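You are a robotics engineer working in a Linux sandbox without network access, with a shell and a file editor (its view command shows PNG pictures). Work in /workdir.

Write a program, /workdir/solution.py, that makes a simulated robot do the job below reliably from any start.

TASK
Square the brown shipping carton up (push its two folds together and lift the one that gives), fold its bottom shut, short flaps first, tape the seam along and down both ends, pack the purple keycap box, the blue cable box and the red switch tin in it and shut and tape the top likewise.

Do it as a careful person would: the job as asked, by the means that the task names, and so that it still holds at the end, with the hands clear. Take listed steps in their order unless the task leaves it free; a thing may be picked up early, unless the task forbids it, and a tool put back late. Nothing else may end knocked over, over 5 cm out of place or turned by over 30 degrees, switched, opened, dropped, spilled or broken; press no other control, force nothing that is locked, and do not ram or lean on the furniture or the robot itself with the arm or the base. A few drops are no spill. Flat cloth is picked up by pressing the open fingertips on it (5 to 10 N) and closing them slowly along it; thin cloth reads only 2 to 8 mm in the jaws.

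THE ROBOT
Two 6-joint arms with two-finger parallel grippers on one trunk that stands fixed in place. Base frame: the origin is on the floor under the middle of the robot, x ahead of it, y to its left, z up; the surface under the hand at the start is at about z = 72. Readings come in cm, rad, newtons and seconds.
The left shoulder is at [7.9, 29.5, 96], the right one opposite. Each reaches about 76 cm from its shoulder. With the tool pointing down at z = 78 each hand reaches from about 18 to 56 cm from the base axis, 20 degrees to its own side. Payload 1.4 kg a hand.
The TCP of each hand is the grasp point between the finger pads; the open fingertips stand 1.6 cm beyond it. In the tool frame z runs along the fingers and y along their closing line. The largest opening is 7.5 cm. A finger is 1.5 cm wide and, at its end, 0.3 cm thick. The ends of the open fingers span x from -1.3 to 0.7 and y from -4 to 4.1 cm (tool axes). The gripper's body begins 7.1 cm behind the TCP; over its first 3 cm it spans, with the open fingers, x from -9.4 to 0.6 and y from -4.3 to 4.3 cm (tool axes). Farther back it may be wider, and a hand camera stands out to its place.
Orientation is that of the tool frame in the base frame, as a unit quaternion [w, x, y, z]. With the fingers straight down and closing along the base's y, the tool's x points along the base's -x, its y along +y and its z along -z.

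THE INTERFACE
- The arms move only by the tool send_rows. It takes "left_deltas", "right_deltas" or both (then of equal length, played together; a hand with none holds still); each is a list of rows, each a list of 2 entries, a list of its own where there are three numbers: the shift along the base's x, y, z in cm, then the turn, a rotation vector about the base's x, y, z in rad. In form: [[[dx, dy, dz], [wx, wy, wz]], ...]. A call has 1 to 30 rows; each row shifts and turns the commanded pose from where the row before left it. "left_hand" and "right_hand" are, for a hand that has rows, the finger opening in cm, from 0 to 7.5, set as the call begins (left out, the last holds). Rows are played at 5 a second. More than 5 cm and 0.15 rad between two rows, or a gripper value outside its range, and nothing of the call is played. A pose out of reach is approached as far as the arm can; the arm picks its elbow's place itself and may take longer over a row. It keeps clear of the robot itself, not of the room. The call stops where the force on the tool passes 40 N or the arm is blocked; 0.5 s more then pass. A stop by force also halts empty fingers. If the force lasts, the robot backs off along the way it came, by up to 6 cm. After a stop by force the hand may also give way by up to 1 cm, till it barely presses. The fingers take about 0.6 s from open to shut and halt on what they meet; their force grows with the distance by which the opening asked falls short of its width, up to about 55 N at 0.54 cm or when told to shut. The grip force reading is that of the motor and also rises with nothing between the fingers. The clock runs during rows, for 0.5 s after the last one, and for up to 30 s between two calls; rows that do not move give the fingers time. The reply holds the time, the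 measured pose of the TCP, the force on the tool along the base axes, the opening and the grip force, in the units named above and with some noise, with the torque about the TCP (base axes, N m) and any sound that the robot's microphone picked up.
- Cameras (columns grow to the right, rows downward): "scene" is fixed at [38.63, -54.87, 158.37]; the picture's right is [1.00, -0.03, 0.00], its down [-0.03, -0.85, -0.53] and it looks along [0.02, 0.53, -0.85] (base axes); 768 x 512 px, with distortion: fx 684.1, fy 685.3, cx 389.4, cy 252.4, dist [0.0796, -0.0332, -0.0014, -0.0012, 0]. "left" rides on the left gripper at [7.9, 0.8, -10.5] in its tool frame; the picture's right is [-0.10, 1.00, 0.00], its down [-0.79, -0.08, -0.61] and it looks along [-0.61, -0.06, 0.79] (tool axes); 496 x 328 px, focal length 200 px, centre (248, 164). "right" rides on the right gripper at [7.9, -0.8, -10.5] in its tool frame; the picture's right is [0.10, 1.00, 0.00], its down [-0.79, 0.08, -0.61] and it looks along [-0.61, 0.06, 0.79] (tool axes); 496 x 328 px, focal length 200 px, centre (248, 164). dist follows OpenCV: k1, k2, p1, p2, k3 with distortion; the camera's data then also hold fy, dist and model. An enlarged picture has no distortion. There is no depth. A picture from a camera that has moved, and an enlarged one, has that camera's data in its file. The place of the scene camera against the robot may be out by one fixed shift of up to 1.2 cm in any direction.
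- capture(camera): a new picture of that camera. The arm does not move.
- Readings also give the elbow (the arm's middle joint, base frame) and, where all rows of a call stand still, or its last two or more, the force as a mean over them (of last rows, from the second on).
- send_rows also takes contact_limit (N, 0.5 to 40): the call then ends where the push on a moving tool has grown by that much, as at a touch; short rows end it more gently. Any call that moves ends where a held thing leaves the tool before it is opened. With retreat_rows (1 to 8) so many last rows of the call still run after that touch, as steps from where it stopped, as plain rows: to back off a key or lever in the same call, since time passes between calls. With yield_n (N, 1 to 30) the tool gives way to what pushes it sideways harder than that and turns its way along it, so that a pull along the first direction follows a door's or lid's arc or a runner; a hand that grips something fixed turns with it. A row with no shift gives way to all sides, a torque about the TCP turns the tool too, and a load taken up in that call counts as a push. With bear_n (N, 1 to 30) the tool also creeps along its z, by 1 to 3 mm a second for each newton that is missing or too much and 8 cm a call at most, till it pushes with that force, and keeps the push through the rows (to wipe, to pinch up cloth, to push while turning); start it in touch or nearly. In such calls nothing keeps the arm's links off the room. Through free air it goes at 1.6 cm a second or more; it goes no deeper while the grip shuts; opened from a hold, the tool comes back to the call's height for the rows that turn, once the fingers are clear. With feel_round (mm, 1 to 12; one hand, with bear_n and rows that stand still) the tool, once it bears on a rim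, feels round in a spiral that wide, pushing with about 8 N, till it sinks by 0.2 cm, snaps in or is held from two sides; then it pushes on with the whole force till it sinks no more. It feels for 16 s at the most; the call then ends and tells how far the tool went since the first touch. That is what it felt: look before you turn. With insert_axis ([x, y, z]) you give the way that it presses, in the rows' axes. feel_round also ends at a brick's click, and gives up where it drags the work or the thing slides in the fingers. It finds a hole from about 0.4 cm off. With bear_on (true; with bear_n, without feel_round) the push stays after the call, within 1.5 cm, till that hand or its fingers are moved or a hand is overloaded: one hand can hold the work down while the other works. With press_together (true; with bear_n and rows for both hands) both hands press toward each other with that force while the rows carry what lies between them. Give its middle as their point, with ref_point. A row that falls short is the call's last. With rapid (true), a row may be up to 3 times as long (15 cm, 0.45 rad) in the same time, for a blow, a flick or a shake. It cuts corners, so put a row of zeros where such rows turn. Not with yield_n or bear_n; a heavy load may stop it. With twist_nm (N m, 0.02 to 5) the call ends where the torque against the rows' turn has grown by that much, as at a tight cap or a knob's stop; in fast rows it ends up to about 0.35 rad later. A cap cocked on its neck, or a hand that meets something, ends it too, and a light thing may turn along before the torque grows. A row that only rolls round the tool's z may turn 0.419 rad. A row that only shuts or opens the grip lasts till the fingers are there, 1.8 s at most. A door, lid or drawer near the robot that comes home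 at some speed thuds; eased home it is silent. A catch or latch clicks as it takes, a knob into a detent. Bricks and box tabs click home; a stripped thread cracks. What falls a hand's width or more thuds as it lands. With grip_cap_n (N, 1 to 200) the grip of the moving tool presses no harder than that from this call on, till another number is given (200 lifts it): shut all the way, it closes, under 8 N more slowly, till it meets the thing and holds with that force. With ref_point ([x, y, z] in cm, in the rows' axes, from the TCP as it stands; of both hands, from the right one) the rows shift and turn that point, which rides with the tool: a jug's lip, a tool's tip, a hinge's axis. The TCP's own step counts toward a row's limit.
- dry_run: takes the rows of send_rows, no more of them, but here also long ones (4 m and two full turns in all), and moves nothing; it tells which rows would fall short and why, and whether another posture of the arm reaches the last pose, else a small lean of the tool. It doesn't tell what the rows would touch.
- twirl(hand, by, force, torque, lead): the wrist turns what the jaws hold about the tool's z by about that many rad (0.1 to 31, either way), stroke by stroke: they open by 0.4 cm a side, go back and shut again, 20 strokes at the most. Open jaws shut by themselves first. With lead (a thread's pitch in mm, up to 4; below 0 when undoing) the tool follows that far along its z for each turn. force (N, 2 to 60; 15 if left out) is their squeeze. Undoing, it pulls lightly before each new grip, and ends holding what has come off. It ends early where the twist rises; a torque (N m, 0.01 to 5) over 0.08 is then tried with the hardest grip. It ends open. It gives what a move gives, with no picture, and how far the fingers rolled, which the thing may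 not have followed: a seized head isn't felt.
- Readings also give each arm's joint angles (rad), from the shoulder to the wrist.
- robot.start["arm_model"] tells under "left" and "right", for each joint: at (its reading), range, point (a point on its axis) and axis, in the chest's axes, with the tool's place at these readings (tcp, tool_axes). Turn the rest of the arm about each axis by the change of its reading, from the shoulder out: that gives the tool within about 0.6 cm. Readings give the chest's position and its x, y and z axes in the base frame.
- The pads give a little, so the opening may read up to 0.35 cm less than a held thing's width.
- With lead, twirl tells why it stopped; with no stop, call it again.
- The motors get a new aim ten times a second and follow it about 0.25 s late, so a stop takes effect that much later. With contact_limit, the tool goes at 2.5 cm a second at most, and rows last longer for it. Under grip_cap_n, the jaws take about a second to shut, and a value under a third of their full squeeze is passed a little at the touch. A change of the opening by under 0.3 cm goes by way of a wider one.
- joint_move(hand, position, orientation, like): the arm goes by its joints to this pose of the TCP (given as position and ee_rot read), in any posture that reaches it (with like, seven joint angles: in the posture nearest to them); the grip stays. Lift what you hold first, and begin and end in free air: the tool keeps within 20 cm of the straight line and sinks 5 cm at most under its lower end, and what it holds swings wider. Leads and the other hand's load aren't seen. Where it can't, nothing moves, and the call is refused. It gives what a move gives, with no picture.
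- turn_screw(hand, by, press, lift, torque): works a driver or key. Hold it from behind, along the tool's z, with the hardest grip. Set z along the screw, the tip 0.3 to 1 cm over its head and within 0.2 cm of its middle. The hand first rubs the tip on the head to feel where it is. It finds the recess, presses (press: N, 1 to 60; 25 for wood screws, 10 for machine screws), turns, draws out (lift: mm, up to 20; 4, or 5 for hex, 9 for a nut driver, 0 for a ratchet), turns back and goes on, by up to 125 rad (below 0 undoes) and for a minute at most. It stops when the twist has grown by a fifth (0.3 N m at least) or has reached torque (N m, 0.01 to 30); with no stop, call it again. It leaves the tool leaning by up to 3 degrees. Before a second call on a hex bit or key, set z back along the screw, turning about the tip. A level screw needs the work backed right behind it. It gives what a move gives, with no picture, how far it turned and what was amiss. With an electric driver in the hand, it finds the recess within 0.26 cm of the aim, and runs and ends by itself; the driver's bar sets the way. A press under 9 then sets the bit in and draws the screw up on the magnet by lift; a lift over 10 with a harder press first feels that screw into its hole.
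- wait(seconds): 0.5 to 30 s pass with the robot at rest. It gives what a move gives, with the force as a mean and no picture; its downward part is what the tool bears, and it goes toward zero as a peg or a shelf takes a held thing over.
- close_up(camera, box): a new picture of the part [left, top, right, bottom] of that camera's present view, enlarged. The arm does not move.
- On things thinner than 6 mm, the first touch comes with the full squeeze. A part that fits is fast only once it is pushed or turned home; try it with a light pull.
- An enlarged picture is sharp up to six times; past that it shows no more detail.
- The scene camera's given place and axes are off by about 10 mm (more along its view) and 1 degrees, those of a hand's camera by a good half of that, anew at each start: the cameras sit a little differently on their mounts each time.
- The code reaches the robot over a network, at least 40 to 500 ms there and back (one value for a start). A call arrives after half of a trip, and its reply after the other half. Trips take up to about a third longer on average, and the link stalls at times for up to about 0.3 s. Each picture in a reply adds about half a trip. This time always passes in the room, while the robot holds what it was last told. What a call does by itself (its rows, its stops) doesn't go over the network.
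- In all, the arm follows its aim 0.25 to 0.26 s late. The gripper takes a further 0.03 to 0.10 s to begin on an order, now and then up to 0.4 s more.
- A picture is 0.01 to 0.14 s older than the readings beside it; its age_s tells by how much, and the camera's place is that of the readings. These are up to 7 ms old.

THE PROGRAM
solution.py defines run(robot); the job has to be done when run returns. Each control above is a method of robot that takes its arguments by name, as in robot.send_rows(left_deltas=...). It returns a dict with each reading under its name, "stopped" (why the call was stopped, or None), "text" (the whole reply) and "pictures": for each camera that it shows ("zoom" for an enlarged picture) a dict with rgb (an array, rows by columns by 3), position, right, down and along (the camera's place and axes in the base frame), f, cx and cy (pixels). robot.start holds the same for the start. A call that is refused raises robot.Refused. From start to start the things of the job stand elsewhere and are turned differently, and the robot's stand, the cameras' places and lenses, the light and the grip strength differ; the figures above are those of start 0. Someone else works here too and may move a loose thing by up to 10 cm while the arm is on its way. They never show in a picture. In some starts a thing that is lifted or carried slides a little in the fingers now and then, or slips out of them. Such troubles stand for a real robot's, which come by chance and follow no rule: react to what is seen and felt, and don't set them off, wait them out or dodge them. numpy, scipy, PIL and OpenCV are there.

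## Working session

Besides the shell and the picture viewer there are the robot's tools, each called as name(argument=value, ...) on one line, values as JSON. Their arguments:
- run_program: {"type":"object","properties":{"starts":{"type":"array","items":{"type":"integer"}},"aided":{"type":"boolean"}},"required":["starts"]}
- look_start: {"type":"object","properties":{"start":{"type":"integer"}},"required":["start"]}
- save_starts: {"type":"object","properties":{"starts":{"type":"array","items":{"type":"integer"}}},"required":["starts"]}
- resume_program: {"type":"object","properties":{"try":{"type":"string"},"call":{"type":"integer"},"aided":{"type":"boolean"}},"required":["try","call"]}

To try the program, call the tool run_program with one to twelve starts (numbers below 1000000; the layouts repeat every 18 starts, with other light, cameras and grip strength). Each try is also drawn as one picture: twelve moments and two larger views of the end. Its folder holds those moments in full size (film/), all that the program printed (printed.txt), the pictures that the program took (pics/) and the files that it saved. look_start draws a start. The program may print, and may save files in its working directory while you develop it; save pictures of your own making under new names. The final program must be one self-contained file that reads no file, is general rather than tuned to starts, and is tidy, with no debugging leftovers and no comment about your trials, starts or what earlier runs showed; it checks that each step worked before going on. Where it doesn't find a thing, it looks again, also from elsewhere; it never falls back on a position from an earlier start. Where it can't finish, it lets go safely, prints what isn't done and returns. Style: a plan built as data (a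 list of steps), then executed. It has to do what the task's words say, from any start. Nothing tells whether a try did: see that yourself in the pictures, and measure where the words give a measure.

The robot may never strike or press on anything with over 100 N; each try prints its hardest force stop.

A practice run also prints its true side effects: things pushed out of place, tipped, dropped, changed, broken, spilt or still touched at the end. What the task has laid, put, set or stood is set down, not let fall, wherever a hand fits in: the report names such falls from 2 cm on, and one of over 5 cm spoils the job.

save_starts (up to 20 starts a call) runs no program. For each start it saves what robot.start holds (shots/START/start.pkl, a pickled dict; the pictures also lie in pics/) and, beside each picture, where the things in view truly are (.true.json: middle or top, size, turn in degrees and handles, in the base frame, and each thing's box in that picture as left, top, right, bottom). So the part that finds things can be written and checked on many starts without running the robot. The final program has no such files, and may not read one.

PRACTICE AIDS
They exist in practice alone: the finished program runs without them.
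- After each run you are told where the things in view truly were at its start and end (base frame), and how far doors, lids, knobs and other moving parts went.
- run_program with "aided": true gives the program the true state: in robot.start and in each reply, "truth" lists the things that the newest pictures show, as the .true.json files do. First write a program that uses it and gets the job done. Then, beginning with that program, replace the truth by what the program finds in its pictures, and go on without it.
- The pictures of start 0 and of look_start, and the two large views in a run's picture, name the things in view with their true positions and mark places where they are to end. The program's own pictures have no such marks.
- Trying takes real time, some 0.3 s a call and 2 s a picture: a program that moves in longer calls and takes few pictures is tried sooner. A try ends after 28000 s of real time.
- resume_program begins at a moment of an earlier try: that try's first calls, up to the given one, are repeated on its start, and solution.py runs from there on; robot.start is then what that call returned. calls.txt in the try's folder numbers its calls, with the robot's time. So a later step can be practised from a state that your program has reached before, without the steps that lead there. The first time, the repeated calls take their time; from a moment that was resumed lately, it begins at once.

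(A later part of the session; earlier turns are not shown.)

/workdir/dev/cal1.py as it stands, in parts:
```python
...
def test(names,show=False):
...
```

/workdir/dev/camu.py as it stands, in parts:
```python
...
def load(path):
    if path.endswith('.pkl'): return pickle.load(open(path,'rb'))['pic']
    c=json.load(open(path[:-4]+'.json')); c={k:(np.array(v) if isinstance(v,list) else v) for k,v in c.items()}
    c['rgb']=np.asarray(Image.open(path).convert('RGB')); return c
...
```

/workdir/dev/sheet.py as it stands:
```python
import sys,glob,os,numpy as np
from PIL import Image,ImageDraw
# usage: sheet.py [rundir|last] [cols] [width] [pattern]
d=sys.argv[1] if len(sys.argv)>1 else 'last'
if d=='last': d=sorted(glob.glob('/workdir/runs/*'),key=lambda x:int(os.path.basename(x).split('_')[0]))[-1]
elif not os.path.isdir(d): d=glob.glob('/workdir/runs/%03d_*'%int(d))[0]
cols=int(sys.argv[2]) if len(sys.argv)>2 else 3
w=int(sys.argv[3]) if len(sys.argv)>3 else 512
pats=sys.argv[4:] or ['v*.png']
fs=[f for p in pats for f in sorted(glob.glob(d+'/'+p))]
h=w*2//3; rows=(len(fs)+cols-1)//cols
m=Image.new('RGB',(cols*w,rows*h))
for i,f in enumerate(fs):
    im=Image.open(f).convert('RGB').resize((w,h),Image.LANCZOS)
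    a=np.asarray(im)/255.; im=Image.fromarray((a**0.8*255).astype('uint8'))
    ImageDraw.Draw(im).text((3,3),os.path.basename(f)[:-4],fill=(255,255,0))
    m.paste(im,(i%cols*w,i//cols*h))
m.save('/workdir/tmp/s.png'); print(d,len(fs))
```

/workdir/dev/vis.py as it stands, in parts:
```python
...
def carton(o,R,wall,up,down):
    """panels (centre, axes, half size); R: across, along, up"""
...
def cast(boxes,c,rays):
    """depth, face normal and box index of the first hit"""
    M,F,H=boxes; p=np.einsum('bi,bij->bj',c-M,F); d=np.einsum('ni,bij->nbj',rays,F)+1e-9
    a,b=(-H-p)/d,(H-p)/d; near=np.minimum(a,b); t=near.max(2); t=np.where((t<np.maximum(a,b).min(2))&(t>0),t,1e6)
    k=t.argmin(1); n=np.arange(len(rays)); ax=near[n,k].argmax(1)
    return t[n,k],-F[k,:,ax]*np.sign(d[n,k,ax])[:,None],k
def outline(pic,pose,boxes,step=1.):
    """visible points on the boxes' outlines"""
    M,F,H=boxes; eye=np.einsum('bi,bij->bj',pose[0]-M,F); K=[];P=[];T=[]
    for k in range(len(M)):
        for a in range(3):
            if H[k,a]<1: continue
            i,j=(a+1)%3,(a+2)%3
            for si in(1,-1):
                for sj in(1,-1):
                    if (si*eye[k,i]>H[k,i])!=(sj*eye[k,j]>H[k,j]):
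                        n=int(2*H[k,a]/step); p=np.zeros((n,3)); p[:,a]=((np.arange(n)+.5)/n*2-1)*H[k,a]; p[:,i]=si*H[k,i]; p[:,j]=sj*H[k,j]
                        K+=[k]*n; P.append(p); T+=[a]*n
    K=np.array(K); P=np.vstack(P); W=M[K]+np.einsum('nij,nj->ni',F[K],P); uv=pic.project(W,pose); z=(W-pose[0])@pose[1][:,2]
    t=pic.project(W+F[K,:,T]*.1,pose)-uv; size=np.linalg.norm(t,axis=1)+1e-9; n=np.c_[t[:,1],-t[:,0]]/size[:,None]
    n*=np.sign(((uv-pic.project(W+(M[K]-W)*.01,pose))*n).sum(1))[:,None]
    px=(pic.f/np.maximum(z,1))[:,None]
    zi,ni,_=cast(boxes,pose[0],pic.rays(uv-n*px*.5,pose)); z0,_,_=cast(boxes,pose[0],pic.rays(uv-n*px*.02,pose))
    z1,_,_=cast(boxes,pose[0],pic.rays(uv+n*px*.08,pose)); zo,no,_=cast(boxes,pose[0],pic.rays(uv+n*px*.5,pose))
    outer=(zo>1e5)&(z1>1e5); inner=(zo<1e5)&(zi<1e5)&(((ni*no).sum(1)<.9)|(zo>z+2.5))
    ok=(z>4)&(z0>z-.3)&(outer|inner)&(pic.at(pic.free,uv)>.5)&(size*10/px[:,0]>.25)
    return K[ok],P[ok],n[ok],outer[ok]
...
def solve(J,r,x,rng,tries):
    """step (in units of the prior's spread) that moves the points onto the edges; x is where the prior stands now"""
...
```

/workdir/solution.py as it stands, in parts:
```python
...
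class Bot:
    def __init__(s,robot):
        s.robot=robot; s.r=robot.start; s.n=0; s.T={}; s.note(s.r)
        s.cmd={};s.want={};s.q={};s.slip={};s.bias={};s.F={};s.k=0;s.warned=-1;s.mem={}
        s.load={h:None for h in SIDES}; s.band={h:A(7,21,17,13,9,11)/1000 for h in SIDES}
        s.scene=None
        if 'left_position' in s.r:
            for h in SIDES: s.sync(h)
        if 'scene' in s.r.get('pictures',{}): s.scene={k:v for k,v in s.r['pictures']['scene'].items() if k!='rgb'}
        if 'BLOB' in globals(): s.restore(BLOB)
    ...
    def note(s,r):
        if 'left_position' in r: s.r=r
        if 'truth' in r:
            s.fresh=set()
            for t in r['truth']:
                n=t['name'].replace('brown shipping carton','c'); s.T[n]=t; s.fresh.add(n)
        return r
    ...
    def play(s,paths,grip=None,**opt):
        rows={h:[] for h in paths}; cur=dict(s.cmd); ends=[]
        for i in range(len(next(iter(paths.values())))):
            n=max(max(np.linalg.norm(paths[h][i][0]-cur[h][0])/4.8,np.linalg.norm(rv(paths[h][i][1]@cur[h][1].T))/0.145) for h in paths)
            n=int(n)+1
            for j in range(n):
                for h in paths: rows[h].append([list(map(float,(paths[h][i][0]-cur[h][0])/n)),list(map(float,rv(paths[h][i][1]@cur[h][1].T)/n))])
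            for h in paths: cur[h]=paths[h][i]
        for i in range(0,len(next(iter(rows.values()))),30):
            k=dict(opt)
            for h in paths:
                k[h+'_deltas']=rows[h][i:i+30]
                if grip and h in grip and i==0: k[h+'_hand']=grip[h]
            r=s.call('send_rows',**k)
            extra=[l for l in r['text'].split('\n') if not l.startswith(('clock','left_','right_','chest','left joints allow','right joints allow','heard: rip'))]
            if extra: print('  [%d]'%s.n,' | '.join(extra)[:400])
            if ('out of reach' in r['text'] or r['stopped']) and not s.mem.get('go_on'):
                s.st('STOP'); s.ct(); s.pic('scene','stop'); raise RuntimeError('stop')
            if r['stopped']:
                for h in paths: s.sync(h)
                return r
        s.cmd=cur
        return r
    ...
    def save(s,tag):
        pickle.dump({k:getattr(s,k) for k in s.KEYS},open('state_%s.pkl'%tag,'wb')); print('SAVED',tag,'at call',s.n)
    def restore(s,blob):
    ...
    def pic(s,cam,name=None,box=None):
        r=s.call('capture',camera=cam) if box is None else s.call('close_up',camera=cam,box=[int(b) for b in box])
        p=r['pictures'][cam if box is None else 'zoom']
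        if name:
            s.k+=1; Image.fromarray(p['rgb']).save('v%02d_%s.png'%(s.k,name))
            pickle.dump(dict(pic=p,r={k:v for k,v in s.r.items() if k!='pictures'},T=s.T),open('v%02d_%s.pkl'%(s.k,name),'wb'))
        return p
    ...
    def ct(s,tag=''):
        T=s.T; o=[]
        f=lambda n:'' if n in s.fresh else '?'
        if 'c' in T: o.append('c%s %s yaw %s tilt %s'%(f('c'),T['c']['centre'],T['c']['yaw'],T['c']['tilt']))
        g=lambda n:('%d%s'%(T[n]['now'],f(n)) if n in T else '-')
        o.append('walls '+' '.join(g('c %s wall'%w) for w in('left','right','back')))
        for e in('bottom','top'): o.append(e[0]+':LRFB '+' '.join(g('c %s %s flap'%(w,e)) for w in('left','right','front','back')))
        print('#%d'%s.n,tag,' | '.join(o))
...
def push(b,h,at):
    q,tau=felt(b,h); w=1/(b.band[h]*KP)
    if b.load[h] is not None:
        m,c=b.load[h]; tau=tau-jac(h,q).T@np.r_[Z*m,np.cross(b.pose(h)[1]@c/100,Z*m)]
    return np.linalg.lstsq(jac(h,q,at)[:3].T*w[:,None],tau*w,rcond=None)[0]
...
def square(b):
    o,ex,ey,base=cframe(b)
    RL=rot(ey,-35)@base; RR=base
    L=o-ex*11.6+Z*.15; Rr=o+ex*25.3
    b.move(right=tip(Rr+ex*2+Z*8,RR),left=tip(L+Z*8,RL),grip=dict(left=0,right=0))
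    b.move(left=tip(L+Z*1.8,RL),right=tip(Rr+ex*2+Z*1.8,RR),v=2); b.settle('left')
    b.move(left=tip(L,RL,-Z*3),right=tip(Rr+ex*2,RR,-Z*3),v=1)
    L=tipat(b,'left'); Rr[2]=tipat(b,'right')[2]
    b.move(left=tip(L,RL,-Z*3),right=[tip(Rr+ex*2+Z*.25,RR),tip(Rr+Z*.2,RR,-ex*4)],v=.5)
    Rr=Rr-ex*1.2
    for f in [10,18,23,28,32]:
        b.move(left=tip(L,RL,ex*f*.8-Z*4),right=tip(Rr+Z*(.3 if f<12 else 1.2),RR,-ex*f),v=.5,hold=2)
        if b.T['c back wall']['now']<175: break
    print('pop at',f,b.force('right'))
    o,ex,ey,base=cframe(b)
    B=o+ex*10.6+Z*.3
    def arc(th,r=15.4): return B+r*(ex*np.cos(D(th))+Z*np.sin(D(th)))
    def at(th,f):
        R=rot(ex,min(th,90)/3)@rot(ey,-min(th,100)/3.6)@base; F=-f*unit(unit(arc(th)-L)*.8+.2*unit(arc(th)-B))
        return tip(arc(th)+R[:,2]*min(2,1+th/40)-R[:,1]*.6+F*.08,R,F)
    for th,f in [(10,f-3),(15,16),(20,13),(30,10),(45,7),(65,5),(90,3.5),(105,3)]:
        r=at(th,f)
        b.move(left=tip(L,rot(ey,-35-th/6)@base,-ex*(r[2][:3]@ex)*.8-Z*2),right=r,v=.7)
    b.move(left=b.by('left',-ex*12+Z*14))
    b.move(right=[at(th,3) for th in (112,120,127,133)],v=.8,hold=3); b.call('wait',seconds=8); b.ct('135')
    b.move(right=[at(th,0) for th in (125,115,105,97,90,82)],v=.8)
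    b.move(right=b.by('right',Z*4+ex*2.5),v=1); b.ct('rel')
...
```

```bash
mkdir -p /workdir/src; cd /workdir/src
cat > a_geom.py <<'E'
"""Square a flat carton, fold and tape its bottom, pack three things in it, fold and tape its top.

Lengths are in cm, forces in newtons, joint angles in radians and all other angles in degrees.
A pose is (position, rotation matrix). A goal is a pose, with the push of the tool as an optional third entry.
"""
import re
from dataclasses import dataclass, field, replace

import cv2
import numpy as np
from scipy.optimize import lsq_linear
from scipy.spatial.transform import Rotation

X, Y, Z = np.eye(3)
DOWN = np.diag([-1., 1, -1])
BOARD = 72.9                # the work frame is calibrated so that the packing board's top lies at this height


class Trouble(Exception):
    """A step did not work."""


# ---------------------------------------------------------------- geometry

def vec(*values):
    return np.array(values, float)


def norm(v):
    return float(np.linalg.norm(v))


def unit(v):
    return np.asarray(v, float) / norm(v)


def sin(angle):
    return np.sin(np.radians(angle))


def cos(angle):
    return np.cos(np.radians(angle))


def wrap(angle, period=360):
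    return (angle + period / 2) % period - period / 2


def bearing(v):
    return np.degrees(np.arctan2(v[1], v[0]))


def ramp(x, zero, one):
    return np.clip((x - zero) / (one - zero), 0, 1)


def rx(a):
    return np.array([[1, 0, 0], [0, cos(a), -sin(a)], [0, sin(a), cos(a)]])


def ry(a):
    return np.array([[cos(a), 0, sin(a)], [0, 1, 0], [-sin(a), 0, cos(a)]])


def rz(a):
    return np.array([[cos(a), -sin(a), 0], [sin(a), cos(a), 0], [0, 0, 1]])


def spin(turn):
    """Rotation matrix of a rotation vector in degrees."""
    return cv2.Rodrigues(np.radians(np.asarray(turn, float)))[0]


def rotvec(R):
    return Rotation.from_matrix(R).as_rotvec()


def frame(z, x):
    z = unit(z)
    x = unit(x - z * (x @ z))
    return np.column_stack([x, np.cross(z, x), z])


def between(a, b, t):
    return a[0] + (b[0] - a[0]) * t, spin(np.degrees(rotvec(b[1] @ a[1].T)) * t) @ a[1]


def tip(point, R, push=(0, 0, 0)):
    """The goal that puts the fingertips at a point and has them push there."""
    return point - 1.6 * R[:, 2], R, np.r_[push, np.cross(R[:, 2] * .016, push)]


def carry(balls, p, R):
    """Balls (rows of x, y, z, radius) taken from a frame into its parent."""
    return np.c_[balls[:, :3] @ R.T + p, balls[:, 3]]


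def stack(boxes):
    """Boxes (centre, axes, half size) as three arrays."""
    return tuple(np.array(part, float) for part in zip(*boxes))


def box_gap(balls, boxes):
    centres, axes, halves = boxes
    d = np.abs(np.einsum('nbi,bij->nbj', balls[:, None, :3] - centres, axes)) - halves
    return (np.linalg.norm(np.maximum(d, 0), axis=2) + np.minimum(d.max(2), 0) - balls[:, 3:]).min()


def ball_gap(a, b):
    return (np.linalg.norm(a[:, None, :3] - b[:, :3], axis=2) - a[:, 3:] - b[:, 3]).min()


E
cat > b_arms.py <<'E'
# ---------------------------------------------------------------- arms

LOW = vec(-2.58, -1.53, .42, -1.533, -1.533, -2.055)
HIGH = vec(2.58, 2.05, 3.05, 1.533, 1.533, 2.055)
STIFFNESS = vec(80, 80, 80, 10, 10, 10)             # N m per rad
CHEST = stack([((4, 0, 88), np.eye(3), (12, 42.5, 2))])


def hand_parts(gap):
    """The gripper as groups of balls in the tool frame; each group spans a convex part."""
    def finger(side, *corners):
        return [(x, side * (gap / 2 + y), z, .2) for x, z, thick in corners for y in (.2, thick - .2)]
    ends = (.5, 1.4, .4), (-.5, 1.4, .4), (.5, -.5, .7), (-2.3, -.5, .7), (.5, -2.3, 1), (-4, -2.3, 1)
    knee = (.5, -4.2, 1.8), (-3, -4.2, 1.8), (-5.8, -4.2, 1.8)
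    root = (.5, -6.3, 2.6), (-3, -6.3, 2.6), (-6.3, -6.3, 2.6), (-9.6, -6.1, 2.6)
    parts = [finger(side, *knee, *rest) for side in (1, -1) for rest in (ends, root)]
    parts.append([(x, y, -8.1, 1.1) for x in (-.5, -3.2, -6, -8.7) for y in (-3.5, 0, 3.5)])
    parts.append([(-4.5, 0, z, 2.9) for z in (-11, -14)])
    parts.append([(x, 0, -12.5, .7) for x in (0, 2, 4, 6)] + [(8.9, 0, -12.3, 2)])
    return [np.array(part) for part in parts]


class Arm:
    """One arm's kinematics and commanded state. Joint angles are those that the motors read."""

    def __init__(self, name, sign):
        self.name, self.sign = name, sign
        self.base = vec(6, 30 * sign, 96)
        self.zero, self.shift, self.mount = np.zeros(6), np.zeros(3), np.zeros(6)
        self.friction = vec(7, 21, 17, 13, 9, 11) / 1000
        self.load = None                            # weight, its centre and its balls, in the tool frame
        self.read = self.q = self.command = self.want = self.gap = None
        self.slip, self.bias, self.push = np.zeros(6), np.zeros(6), np.zeros(6)

    def chain(self, q, shift=0):
        """Points and axes of the six joints, and the tool's pose."""
        q = np.degrees(q)
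        turret = rz(q[0])
        upper, fore, wrist = (turret @ ry(a) for a in (q[1], q[1] + q[2] - 90, q[1] + q[2] + q[3] - 90))
        R = wrist @ rz(q[4]) @ rx(q[5]) @ ry(90)
        points = np.cumsum([self.base + shift, turret[:, 0] * 2, upper[:, 2] * 26.4, fore @ (24.5, 0, 6),
                            wrist[:, 0] * 7.4, np.zeros(3)], axis=0)
        axes = np.array([Z, *[turret[:, 1]] * 3, wrist[:, 2], R[:, 2]])
        return points, axes, (points[5] + R @ (4.4, 0, 16.63), R)

    def inverse(self, p, R):
        w = p - R @ (4.4, 0, 16.63) - self.base
        M = rz(-bearing(w)) @ R @ ry(-90)
        pitch = (np.arctan2(-M[2, 0], M[0, 0]) + 2) % (2 * np.pi) - 2
        out, up = np.hypot(w[0], w[1]) - 2 - 7.4 * np.cos(pitch), w[2] + 7.4 * np.sin(pitch)
        upper, fore = 26.4, np.hypot(24.5, 6)
        bend = np.arccos(np.clip((out ** 2 + up ** 2 - upper ** 2 - fore ** 2) / (2 * upper * fore), -1, 1))
        shoulder = np.arctan2(out, up) - np.arctan2(fore * np.sin(bend), upper + fore * np.cos(bend))
        elbow = bend + np.arctan2(6, 24.5)
        return vec(np.arctan2(w[1], w[0]), shoulder, elbow, pitch + np.pi / 2 - shoulder - elbow,
                   np.arcsin(np.clip(M[1, 0], -1, 1)), np.arctan2(-M[1, 2], M[1, 1]))

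    def place(self, q):
        """Where the tool truly is at these readings."""
        return self.chain(q + self.zero, self.shift)[2]

    def jacobian(self, q, at=None):
        points, axes, (p, _) = self.chain(q + self.zero, self.shift)
        return np.c_[np.cross(axes, ((p if at is None else at) - points) / 100), axes].T

    def limits(self):
        return np.maximum(LOW, LOW - .03 - self.zero), np.minimum(HIGH, HIGH + .03 - self.zero)

    def margin(self, goal):
        """How far the joints stay from their ends at a pose; below zero it is out of reach."""
        q = self.inverse(goal[0] - self.shift, goal[1]) - self.zero
        low, high = self.limits()
        return min((q - low).min(), (high - q).min())

    def joints(self, goal):
        """Readings for a true pose. At a joint's end the tool leans rather than miss its place."""
        p, R = goal[:2]
        low, high = self.limits()
        free = self.inverse(p - self.shift, R) - self.zero
        q = np.clip(free, low, high)
        weight = vec(1, 1, 1, .02, .02, .02)
        for _ in range(8 if (q != free).any() else 0):
            now = self.place(q)
            miss = np.r_[(p - now[0]) / 100, rotvec(R @ now[1].T)] * weight
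            system = np.vstack([self.jacobian(q) * weight[:, None], np.eye(6) * .005])
            q = q + lsq_linear(system, np.r_[miss, np.zeros(6)], (low - q - 1e-9, high - q + 1e-9), method='bvls').x
        return q

    def parts(self, q, gap=None):
        """Hand, links and load as groups of balls."""
        points, axes, pose = self.chain(q + self.zero, self.shift)
        _, shoulder, elbow, wrist, yoke, _ = points
        ridge = elbow + unit(np.cross(wrist - elbow, axes[1])) * 6
        links = [[(*yoke, 3.8), (*(yoke + axes[4] * 6.5), 4), (*wrist, 4.5)],
                 [(*p, 3.5) for p in np.linspace(wrist, ridge, 6)],
                 [(*p, 4.5) for p in np.linspace(shoulder, elbow, 6)] + [(*ridge, 4.5)]]
        tool = hand_parts(self.gap if gap is None else gap) + ([self.load[2]] if self.load else [])
        return [carry(part, *pose) for part in tool] + [np.array(link) for link in links]

    def balls(self, q, gap=None):
        return np.vstack(self.parts(q, gap))

    def weight(self, R):
        """The wrench that bears the load."""
        if not self.load:
            return np.zeros(6)
        return np.r_[Z, np.cross(R @ self.load[1] / 100, Z)] * self.load[0]

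    def aim(self, pose, push):
        """The command that brings the soft joints to a pose against friction, load and the wanted push."""
        q = self.joints(pose)
        self.slip = np.clip(self.slip + (q - self.q) / .004, -1, 1)
        self.q, self.want, self.push = q, pose, push
        lead = self.slip * self.friction + self.bias + self.jacobian(q).T @ (push + self.weight(pose[1])) / STIFFNESS
        return self.chain(np.clip(q + lead, LOW, HIGH))[2]

    def felt(self, at):
        """The force that the tool puts on the world at a point, from the lag of the joints."""
        torque = (self.inverse(*self.command) - self.read - self.slip * self.friction / 2) * STIFFNESS
        torque -= self.jacobian(self.read).T @ self.weight(self.pose[1])
        trust = 1 / (self.friction * STIFFNESS)
        return np.linalg.lstsq(self.jacobian(self.read, at)[:3].T * trust[:, None], torque * trust, rcond=None)[0]

    def sync(self):
        """Take the measured pose as the commanded one."""
        self.q, self.command, self.want = self.read, self.chain(self.read)[2], self.pose
        self.slip, self.bias, self.push = np.zeros(6), np.zeros(6), np.zeros(6)

    def by(self, shift, turn=np.eye(3)):
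        return self.want[0] + shift, turn @ self.want[1]

    @property
    def pose(self):
        return self.place(self.read)

    @property
    def tip(self):
        p, R = self.pose
        return p + 1.6 * R[:, 2]

    @property
    def away(self):
        """A pose out at the side, clear of the work and of the cameras' view."""
        return self.place(vec(self.sign * .7, -.25, 1.65, 1.15, 0, 0))


class Body:
    """Both arms, moved together through the robot's calls."""

    def __init__(self, robot):
        self.robot = robot
        self.left, self.right = self.arms = Arm('left', 1), Arm('right', -1)
        self.heard = []
        self.note(robot.start)
        for arm in self.arms:
            arm.sync()

    def note(self, reply):
        for arm in self.arms:
            if arm.name + '_position' in reply:
                R = Rotation.from_quat(np.roll(reply[arm.name + '_ee_rot'], -1)).as_matrix()
                arm.read = arm.inverse(vec(*reply[arm.name + '_position']), R)
                arm.gap = reply[arm.name + '_finger_gap']
        for sounds in re.findall(r'heard: (.*)', reply.get('text', '')):
            self.heard += re.findall(r'\w+', sounds)
        return reply

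    def call(self, name, **arguments):
        return self.note(getattr(self.robot, name)(**arguments))

    def other(self, arm):
        return self.right if arm is self.left else self.left

    def play(self, paths, grips=None):
        """Send lists of commanded poses, one list for each moving arm."""
        rows = {arm: [arm.command] for arm in paths}
        for poses in zip(*paths.values()):
            last = [rows[arm][-1] for arm in paths]
            n = 1 + int(max(max(norm(b[0] - a[0]) / 4.8, norm(rotvec(b[1] @ a[1].T)) / .145)
                            for a, b in zip(last, poses)))
            for arm, a, b in zip(paths, last, poses):
                rows[arm] += [between(a, b, (i + 1) / n) for i in range(n)]
        arguments = {arm.name + '_hand': float(gap) for arm, gap in (grips or {}).items()}
        for arm, poses in rows.items():
            arguments[arm.name + '_deltas'] = [[(b[0] - a[0]).tolist(), rotvec(b[1] @ a[1].T).tolist()]
                                               for a, b in zip(poses, poses[1:31])]
        reply = self.call('send_rows', **arguments)
        short = re.search(r'(?:stopped in|as far as the arm can:) rows? (\d+)', reply['text'])
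        done = int(short.group(1)) if short else 30
        for arm, poses in rows.items():
            arm.command = poses[min(done, len(poses) - 1)]
        if reply['stopped'] or short:
            let_go = 'left the tool' in reply['text'] and not any(arm.load for arm in paths)
            for arm in paths:
                if not reply['stopped']:
                    self.reset(arm)
                arm.command = arm.chain(arm.read)[2]
                if not let_go:
                    arm.sync()
            if not let_go:
                raise Trouble(reply['stopped'] or 'a move fell short')
        rest = {arm: poses[done + 1:] for arm, poses in rows.items()}
        if any(rest.values()):
            self.play(rest)

    def reset(self, arm):
        """Bring an arm's commanded pose back to its measured one."""
        p, R = arm.chain(arm.read)[2]
        try:
            self.call('joint_move', hand=arm.name, position=p.tolist(),
                      orientation=np.roll(Rotation.from_matrix(R).as_quat(), 1).tolist())
        except self.robot.Refused:
            pass

    def move(self, goals, grips=None, step=3., turn=6.5, hold=1):
        """Go straight through goals (one or a list for each arm), by at most so much a row."""
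        goals = {arm: goal if isinstance(goal, list) else [goal] for arm, goal in goals.items()}
        for arm in grips or {}:
            goals.setdefault(arm, [(*arm.want, arm.push)])
        paths = {arm: [] for arm in goals}
        for i in range(max(map(len, goals.values()))):
            legs = {}
            for arm, way in goals.items():
                p, R, *push = way[min(i, len(way) - 1)]
                legs[arm] = arm.want, (p, R), arm.push, np.r_[(*push, np.zeros(6))][:6]
            n = max(max(norm(b[0] - a[0]) / step, np.degrees(norm(rotvec(b[1] @ a[1].T))) / turn, norm(g - f) / 2.5)
                    for a, b, f, g in legs.values())
            shares = np.linspace(0, 1, int(n - 1e-6) + 2)[1:]
            for arm, (a, b, f, g) in legs.items():
                paths[arm] += [arm.aim(between(a, b, t), f + (g - f) * t) for t in shares]
        self.play({arm: path + path[-1:] * hold for arm, path in paths.items()}, grips)

    def grip(self, arm, gap):
        self.move({}, {arm: gap}, hold=4)

    def settle(self, *arms):
        """Take out what the joints' friction has left of a move in free air."""
        off = [arm for arm in arms if norm(arm.pose[0] - arm.place(arm.q)[0]) > .2]
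        for arm in off:
            miss = arm.q - arm.read
            large = np.abs(miss) > vec(2, 2, 2, 4, 4, 4) / 1000
            arm.slip = np.where(large, np.sign(miss), arm.slip)
            arm.bias = np.clip(arm.bias + large * miss * .8, -arm.friction, arm.friction)
        if off:
            self.play({arm: [arm.aim(arm.want, arm.push)] * 2 for arm in off})

    def room(self, arm, q, boxes, gap=None):
        """The least clearance of an arm from boxes, the chest and the other arm."""
        balls, other = arm.balls(q, gap), self.other(arm)
        return min(box_gap(balls, boxes), box_gap(balls[:-7], CHEST), ball_gap(balls, other.balls(other.q)) - 4)

    def travel(self, arm, goal, boxes, gap=None):
        """Go to a pose by the joints, round whatever is in the way."""
        start, end = arm.q, arm.joints(goal)
        wide = max(arm.gap, gap or 0)
        first, last = (min(self.room(arm, q, boxes, wide) - .3, 2) for q in (start, end))

        def spread(way, pace):
            return np.vstack([np.linspace(a, b, int(np.abs((b - a) * (2, 2, 2, 1, 1, 1)).max() / pace) + 2)[1:]
                              for a, b in zip(way, way[1:])])

        def clear(way):
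            steps = spread(way, .08)
            return all(self.room(arm, q, boxes, wide) > min(2, first + 4 * norm(q - start), last + 4 * norm(q - end))
                       for q in np.vstack([steps[2::5], steps]))
        rng = np.random.default_rng(0)
        for attempt in range(400):
            way = [start, end]
            if attempt:
                reach = min(.25 + attempt / 80, 1)
                lift = vec(0, -.7, 0, 0, 0, 0) * rng.random() + rng.normal(size=6) * vec(.25, .15, .3, .4, .3, .3)
                way[1:1] = [np.clip(start + (end - start) * t + (lift + rng.normal(size=6) * .1) * reach, *arm.limits())
                            for t in (rng.uniform(0, .4), rng.uniform(.6, 1))]
            if clear(way):
                arm.bias = np.zeros(6)
                path = [arm.aim(arm.place(q), np.zeros(6)) for q in spread(way, .13)]
                return self.play({arm: path + path[-1:]}, None if gap is None else {arm: gap})
        raise Trouble(f'no free way for the {arm.name} arm')


E
cat > c_things.py <<'E'
# ---------------------------------------------------------------- the things' shapes

RIGHT_END, FAR_SIDE, LEFT_END, NEAR_SIDE = range(4)
CARD, FLAP = .35, 7.6                               # thickness of the card, length of a flap


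@dataclass
class Carton:
    """The carton. Its axes are across (away from the robot), along (to the left) and up.

    It is 'lying' on a long wall with its upper flaps toward the robot, 'standing' on its lower flaps,
    or 'upright' on its taped bottom. Flaps are numbered as the walls are, and shut at 90 degrees.
    """
    x: float
    y: float
    turn: float
    stance: str = 'lying'
    corner: float = 178.
    flaps: np.ndarray = field(default_factory=lambda: np.zeros(4))
    lean: np.ndarray = field(default_factory=lambda: np.zeros(3))   # lift, and tilts about x and y

    @property
    def axes(self):
        return rz(self.turn)

    @property
    def centre(self):
        """The middle of the walls. While it lies, x and y are those of the wall on the board."""
        if self.stance == 'lying':
            return self.at(0, 7.5 * cos(self.corner), CARD + 7.5 * sin(self.corner))
        return self.at(0, 0, -4.8)

    def at(self, across, along, up):
        """A point, with its height from the upper rim, or from the board while the carton lies."""
        rim = {'lying': 0, 'standing': 9.6 + FLAP, 'upright': 9.85}[self.stance]
        return vec(self.x, self.y, BOARD + rim + self.lean[0]) + self.axes @ (across, along, up)

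    def local(self, point):
        return (point - self.at(0, 0, 0)) @ self.axes

    def wall(self, i):
        """In the carton's axes: middle, axes (along, inward, up), half length and half height of a wall."""
        d, e = vec(sin(self.corner), cos(self.corner), 0) * 7.5, Y * 10.5
        a, b = [-d - e, d - e, d + e, e - d, -d - e][i:i + 2]
        t = unit(b - a)
        axes = np.column_stack([t, (-t[1], t[0], 0), Z])
        return ((a + b) / 2 - axes[:, 1] * CARD / 2, axes, *((10.5, 4.8) if i % 2 else (7.5, 4.4)))

    def hinge(self, i):
        """An upper flap's hinge: its middle, the axis that folds it in, and the inward direction."""
        middle, axes, _, height = self.wall(i)
        return self.centre + self.axes @ middle + Z * height, -self.axes @ axes[:, 0], self.axes @ axes[:, 1]

    def boxes(self):
        R = spin((*self.lean[1:], 0)) @ self.axes @ ry(-90 * (self.stance == 'lying'))
        centre, panels = self.centre, []
        for i in range(4):
            middle, axes, length, height = self.wall(i)
            panels.append((middle, axes, (length, CARD / 2, height)))
            for side, angle in (1, self.flaps[i]), (-1, 90 * (self.stance == 'upright')):
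                bent = axes @ rx(-side * angle)
                panels.append((middle + side * (Z * height + bent[:, 2] * FLAP / 2), bent,
                               (length - (.1 if i % 2 else .3), CARD / 2, FLAP / 2)))
        return [(centre + R @ m, R @ axes, half) for m, axes, half in panels]


def disc(centre, radius, height):
    """An upright cylinder as six crossed boxes."""
    return [(centre, rz(a), (radius * .975, radius * .26, height / 2)) for a in range(0, 180, 30)]


@dataclass
class Item:
    """A thing to pack: its name, colour and size, where it goes along the carton, and where it was last seen."""
    name: str
    tone: str
    size: tuple
    slot: float
    x: float = None
    y: float = None
    turn: float = 0.
    lean: np.ndarray = field(default_factory=lambda: np.zeros(3))

    @property
    def round(self):
        return self.size[0] == self.size[1]

    @property
    def centre(self):
        return vec(self.x, self.y, BOARD + self.lean[0] + self.size[2] / 2)

    def boxes(self):
        R = spin((*self.lean[1:], 0))
        if self.round:
            return [(c, R @ axes, half) for c, axes, half in disc(self.centre, self.size[0] / 2, self.size[2])]
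        return [(self.centre, R @ rz(self.turn), vec(*self.size) / 2)]


@dataclass
class Gun:
    """The tape gun, lying on its side. Its origin is the roll's middle and its x points to the nose."""
    x: float
    y: float
    turn: float
    lean: np.ndarray = field(default_factory=lambda: np.zeros(3))
    name, tone = 'tape gun', 'red'
    ROLLER, GRIP = vec(10.8, -5.88, 0), vec(-8.25, -2.58, -.3)
    BALLS = np.array([(3 * cos(a), 3 * sin(a), 0, 3) for a in range(0, 360, 45)]
                     + [(x, -2.6, 0, 1.8) for x in (-7, -10, -13, -15, -17)]
                     + [(x, y, z, 1.3) for x, y in ((10.8, -5.9), (8.8, -3.8), (6.8, -2.8)) for z in (-1.7, 1.7)])

    @property
    def centre(self):
        return vec(self.x, self.y, BOARD + 2.9 + self.lean[0])

    def boxes(self):
        """Its red parts: the hub's face and the handle."""
        R = rz(self.turn)
        return disc(self.centre + Z * 2.4, 3.8, .1) + [(self.centre + R @ (-12.1, -2.58, 0), R, (6.5, 1.1, 1.5))]

    def bulk(self):
        R = rz(self.turn)
        return [(self.centre + R @ m, R, half) for m, half in (
            ((0, 0, 0), (5.5, 5.5, 2.9)), ((-12.1, -2.58, 0), (6.5, 1.1, 1.5)), ((8.8, -4.2, 0), (3.3, 3, 2.9)))]


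def board_rim(x, y, turn):
    """Points round the packing board's top."""
    corners = vec((-22, -38, 0), (22, -38, 0), (22, 38, 0), (-22, 38, 0), (-22, -38, 0))
    rim = [np.linspace(a, b, int(norm(b - a) / 2), endpoint=False) for a, b in zip(corners, corners[1:])]
    return np.vstack(rim) @ rz(turn).T + (x, y, BOARD)


E
cat > d_vision.py <<'E'
# ---------------------------------------------------------------- vision

class Picture:
    """A picture with its camera, maps of how much each pixel is of a colour, and a mask of what no arm hides."""

    def __init__(self, camera, shot):
        self.camera, self.rgb, self.f = camera, shot['rgb'], shot['f']
        self.centre = vec(shot['cx'], shot['cy']) - .5
        self.pose = self.given = vec(*shot['position']), frame(shot['along'], vec(*shot['right']))
        r, g, b = cv2.split(cv2.GaussianBlur(self.rgb.astype('float32'), (0, 0), .8) + 4)
        self.chroma = np.dstack([np.log(r / b), np.log(g / np.sqrt(r * b))])
        self.light = np.log((r + g + b) / 3)
        self.free = np.ones_like(self.light)
        self.tones, self.q = {}, None

    def balance(self, grey):
        """Make the colour maps, given the chroma of the grey board."""
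        warm, green = cv2.split(self.chroma - np.float32(grey))
        lit = ramp(self.light, 3.2, 3.6)
        self.tones = dict(
            card=ramp(warm, .12, .45) * ramp(np.abs(green - .1 * warm), .16, .08) * ramp(warm, 1.4, 1.1),
            board=ramp(np.hypot(warm / 2, green), .16, .04) * ramp(self.light, 3.7, 4.1),
            purple=ramp(green, -.05, -.35) * ramp(np.abs(warm + .2), .5, .3) * lit,
            blue=ramp(warm, -.1, -.7) * ramp(green, -.25, -.15) * lit,
            red=ramp(green, -.08, -.34) * ramp(warm, .15, .45) * lit,
            tape=ramp(warm, .8, 1.05) * ramp(green, -.15, -.05) * lit)

    def project(self, points, pose=None):
        eye, R = pose or self.pose
        d = (points - eye) @ R
        return self.centre + self.f * d[..., :2] / np.maximum(d[..., 2:], .01)

    def rays(self, pixels, pose):
        return np.c_[(pixels - self.centre) / self.f, np.ones(len(pixels))] @ pose[1].T

    @staticmethod
    def sample(image, pixels):
        grid = np.clip(pixels, -9, 9999).astype('float32').reshape(len(pixels), -1, 2)
        return cv2.remap(image, grid[..., 0], grid[..., 1], cv2.INTER_LINEAR).reshape(pixels.shape[:-1])

    def hide(self, balls, margin):
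        depth = (balls[:, :3] - self.pose[0]) @ self.pose[1][:, 2]
        balls, depth = balls[depth > balls[:, 3] + 1], depth[depth > balls[:, 3] + 1]
        if len(balls):
            ring = np.c_[cos(np.arange(8) * 45), sin(np.arange(8) * 45)]
            pixels = self.project(balls[:, :3])[:, None] + ring * (self.f * (balls[:, 3] + margin) / depth)[:, None, None]
            cv2.fillConvexPoly(self.free, cv2.convexHull(np.clip(pixels, -9999, 9999).reshape(-1, 2).astype('int32')), 0)


def cast(boxes, eye, rays):
    """Depth and face normal of each ray's first hit; the depth is a million where it hits nothing."""
    centres, axes, halves = boxes
    start = np.einsum('bi,bij->bj', eye - centres, axes)[:, None]
    way = rays @ axes + 1e-9
    a, b = (-halves[:, None] - start) / way, (halves[:, None] - start) / way
    near = np.minimum(a, b)
    depth = near.max(2)
    depth = np.where((depth < np.maximum(a, b).min(2)) & (depth > 0), depth, 1e6)
    box, ray = depth.argmin(0), np.arange(len(rays))
    face = near[box, ray].argmax(1)
    return depth[box, ray], -axes[box, :, face] * np.sign(way[box, ray, face])[:, None]


INNER, OUTER, RIM = range(3)                        # an edge within a thing, against the background, of the board


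def outline(picture, pose, boxes, pitch):
    """Visible points on the boxes' outlines: their box, place in it, normal in the picture and kind."""
    centres, axes, halves = boxes
    eyes = np.einsum('bi,bij->bj', pose[0] - centres, axes)
    box, along, places = [], [], []
    for k, (eye, half) in enumerate(zip(eyes, halves)):
        for a, i, j in (0, 1, 2), (1, 2, 0), (2, 0, 1):
            count = int(2 * half[a] / pitch)
            for si, sj in (1, 1), (1, -1), (-1, 1), (-1, -1):
                if (si * eye[i] > half[i]) != (sj * eye[j] > half[j]):
                    points = np.zeros((count, 3))
                    points[:, a], points[:, i], points[:, j] = (2 * np.arange(count) + 1) / max(count, 1) - 1, si, sj
                    box, along, places = box + [k] * count, along + [a] * count, places + [points * half]
    box, places = np.array(box), np.vstack(places)
    points = centres[box] + np.einsum('nij,nj->ni', axes[box], places)
    pixels, depth = picture.project(points, pose), (points - pose[0]) @ pose[1][:, 2]
    tangent = (picture.project(points + axes[box, :, along] * .1, pose) - pixels) * 10
    length, scale = np.linalg.norm(tangent, axis=1) + 1e-9, picture.f / np.maximum(depth, 1)
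    normal = tangent[:, ::-1] * (1, -1) / length[:, None]
    inward = picture.project(points + (centres[box] - points) * .01, pose) - pixels
    normal *= -np.sign((inward * normal).sum(1, keepdims=True))
    (within, face), (own, _), (beside, _), (beyond, next_face) = (
        cast(boxes, pose[0], picture.rays(pixels + normal * scale[:, None] * d, pose)) for d in (-.5, -.02, .08, .5))
    outer = (beyond > 1e5) & (beside > 1e5)
    inner = (beyond < 1e5) & (within < 1e5) & (((face * next_face).sum(1) < .9) | (beyond > depth + 2.5))
    seen = (depth > 4) & (own > depth - .3) & (outer | inner) & (length > scale / 4)
    seen &= picture.sample(picture.free, pixels) > .5
    return box[seen], places[seen], normal[seen], outer[seen].astype(int)


def edge_profiles(picture, tone, pixels, normals, kinds, span):
    """For each point, how much the places along its normal look like the expected edge."""
    line = pixels[:, None] + np.arange(-span - 2, span + 3)[:, None] * normals[:, None]
    aside = (normals[:, ::-1] * (1.5, -1.5))[:, None]

    def along(image):
        return sum(picture.sample(image, line + k * aside) for k in (-1, 0, 1)) / 3

    def fall(v):
        return (v[:, 1:-3] - v[:, 3:-1]) * .6 + (v[:, :-4] - v[:, 4:]) * .5
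    colour, free = along(picture.tones[tone]), along(picture.free) > .99
    inside, outside = colour[:, :-4], colour[:, 4:]
    contrast = np.abs(fall(along(picture.light)))
    contrast /= contrast + .12
    looks = [.7 * ramp(contrast, .15, 1) * inside * outside,
             np.maximum(fall(colour), 0) + .15 * contrast * inside * (1 - .7 * outside),
             np.maximum(fall(along(picture.tones['board'])), 0)]
    return np.choose(kinds[:, None], looks) ** 2 * free[:, :-4] * free[:, 4:]


def search(slopes, profiles, offset, rng, tries=500):
    """A random search for the step that puts most points on edges."""
    span, rows = profiles.shape[1] // 2, np.arange(len(profiles))[:, None]
    strength, ways = np.linalg.svd(slopes, full_matrices=False)[1:]
    ways = np.eye(len(offset)) if len(offset) < 30 else ways[:max(1, (strength > .1 * len(rows) ** .5).sum())]
    slopes, offset, size = slopes @ ways.T, ways @ offset, (tries, len(ways))
    steps = rng.normal(size=size) * rng.uniform(0, 1.3, (tries, 1)) - offset * rng.integers(0, 2, (tries, 1))
    for share in 4, 4, 6, 6, 9, 9, 14, 14, 20, 20:
        blur = max(span / share, 1)
        soft = cv2.GaussianBlur(cv2.dilate(profiles, np.ones((1, int(blur) | 1))), (0, 1), blur * .8)
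        table = np.log(.15 + np.pad(soft, ((0, 0), (1, 1))) * min(1 + blur / 4, 2))
        places = np.clip(np.rint(slopes @ steps.T).astype(int) + span + 1, 0, 2 * span + 2)
        best = steps[np.argsort(2 * ((steps + offset) ** 2).sum(1) - table[rows, places].sum(0))[:40]]
        a, b, c = best[rng.integers(0, 40, (3, tries))]
        jumps = rng.normal(size=size) * (rng.random(size) < 1.5 / len(ways)) * 2.5 / share
        steps = np.vstack([best, a + (b - c) * rng.uniform(0, .8, (tries, 1)) + jumps])
    return steps[0] @ ways


def polish(slopes, profiles, offset, step):
    """Pull the points onto the nearest edges. Gives the step, each point's support and the information matrix."""
    places = np.arange(profiles.shape[1]) - profiles.shape[1] // 2
    for width in 3, 2.5, 2, 1.5, 1.5, 1.2, 1.2:
        now = slopes @ step
        near = profiles * np.exp(-.5 * ((places - now[:, None]) / width) ** 2)
        mass = near.sum(1)
        support = mass / (mass + .3)
        weighted = slopes.T * support / 4
        information = weighted @ slopes + np.eye(len(step))
        pull = (near @ places / (mass + 1e-9) - now) * (1 + 1.2 / width ** 2)
        step = step + np.linalg.solve(information, weighted @ pull - step - offset)
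    return step, support, information


@dataclass
class Fit:
    x: np.ndarray
    spread: np.ndarray
    share: float = 0.                               # of the outline's points that lie on edges
    count: int = 0


def fit_edges(model, guess, spread, pictures, tone='card', spans=(40, 14, 7), pitch=1., start=None):
    """Fit a model's outline to the pictures' edges.

    model(x) gives boxes, the board's rim and the cameras' poses; x is guess + spread @ (unit normal numbers).
    """
    x, rng = np.array(guess if start is None else start, float), np.random.default_rng(0)
    for span in spans:
        boxes, rim, poses = model(x)
        boxes, views = stack(boxes), []
        for picture, pose in zip(pictures, poses):
            box, places, normals, kinds = outline(picture, pose, boxes, pitch)
            shown = np.zeros(len(rim), bool)
            if len(rim):
                pixels = picture.project(rim, pose)
                across = (np.roll(pixels, -1, 0) - pixels)[:, ::-1] * (-1, 1)
                shown = ((rim - pose[0]) @ pose[1][:, 2] > 6) & (picture.sample(picture.free, pixels) > .5)
                shown &= cast(boxes, pose[0], picture.rays(pixels, pose))[0] > 1e5
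                normals = np.vstack([normals, across[shown] / np.linalg.norm(across[shown], axis=1, keepdims=True)])
            views.append((box, places, shown, normals, np.r_[kinds, np.full(shown.sum(), RIM)]))

        def draw(x):
            boxes, rim, poses = model(x)
            centres, axes, _ = stack(boxes)
            return [picture.project(np.vstack([centres[box] + np.einsum('nij,nj->ni', axes[box], places), rim[shown]]), pose)
                    for picture, pose, (box, places, shown, _, _) in zip(pictures, poses, views)]
        drawn = draw(x)
        normals, kinds = np.vstack([view[3] for view in views]), np.concatenate([view[4] for view in views])
        if (kinds != INNER).sum() < 12:
            return Fit(x, spread)
        slopes = np.column_stack([((np.vstack(draw(x + way / 50)) - np.vstack(drawn)) * normals).sum(1) * 50
                                  for way in spread.T])
        profiles = np.vstack([edge_profiles(picture, tone, pixels, *view[3:], span)
                              for picture, pixels, view in zip(pictures, drawn, views) if len(pixels)]).astype('float32')
        offset = np.linalg.lstsq(spread, x - guess, rcond=None)[0]
        step = search(slopes, profiles, offset, rng) if span > 10 else 0 * offset
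        step, support, information = polish(slopes, profiles, offset, step)
        x = x + spread @ step
    found = support[kinds != INNER] > .4
    DEBUG_FIT(pictures, draw(x), support, kinds)
    return Fit(x, spread @ np.linalg.cholesky(np.linalg.inv(information)), found.mean(), int((support > .4).sum()))


def plan_view(pictures, tone, middle, reach, height):
    """A colour map laid onto a level square, 3 px to the cm with rows along x: +1 where it shows, -1 where not."""
    steps = np.arange(-3 * reach, 3 * reach + 1) / 3
    points = np.stack(np.meshgrid(middle[0] + steps, middle[1] + steps, [height], indexing='ij'), -1)[:, :, 0]
    total, weight = 0, 1e-3
    for picture in pictures:
        pixels = picture.project(points)
        rays = points - picture.pose[0]
        steep = picture.sample(picture.free, pixels) * ramp(-rays[..., 2] / np.linalg.norm(rays, axis=2), .35, .9) ** 2
        total, weight = total + steep * (2 * picture.sample(picture.tones[tone], pixels) - 1), weight + steep
    return (total / weight).astype('float32')


def match(plan, middle, shape, turns):
    """The best score, x, y and turn of a shape in a plan view. shape(x, y) is +1 on it and -1 on its surround."""
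    half = min(len(plan) // 2, 150)
    x, y = np.mgrid[-half:half + 1, -half:half + 1] / 3
    found = []
    for turn in turns:
        kernel = shape(x * cos(turn) + y * sin(turn), y * cos(turn) - x * sin(turn)).astype('float32')
        score = cv2.filter2D(plan, -1, kernel / np.abs(kernel).sum(), borderType=cv2.BORDER_CONSTANT)
        at = np.array(np.unravel_index(score.argmax(), score.shape))
        found.append((float(score.max()), *(middle[:2] + (at - len(plan) // 2) / 3), float(turn)))
    return max(found)


def rectangle(length, width, surround):
    def shape(x, y):
        out = np.maximum(np.abs(x) - length / 2, np.abs(y) - width / 2)
        return 2. * (out < 0) - (out < surround)
    return shape


def gun_shape(x, y):
    out = np.minimum(np.hypot(x, y) - 3.8, np.maximum(np.abs(x + 12.1) - 6.5, np.abs(y + 2.6) - 1.4))
    return 2. * (out < 0) - (out < 1.5)


def nudged(pose, error):
    """A camera's pose, shifted and turned in its own axes."""
    return pose[0] + pose[1] @ error[:3], pose[1] @ spin(error[3:])


class Eyes:
    """The three cameras."""
    SIGHT = vec(-.38, 0, .925)                      # a hand camera's free line of sight, in the tool frame
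    LENS = vec(7.9, 0, -10.5)

    def __init__(self, body):
        self.body = body
        self.overview = Picture('scene', body.robot.start['pictures']['scene'])
        self.scene_error = np.zeros(6)
        self.grey = dict.fromkeys(('scene', 'left', 'right'), (-.03, -.02))

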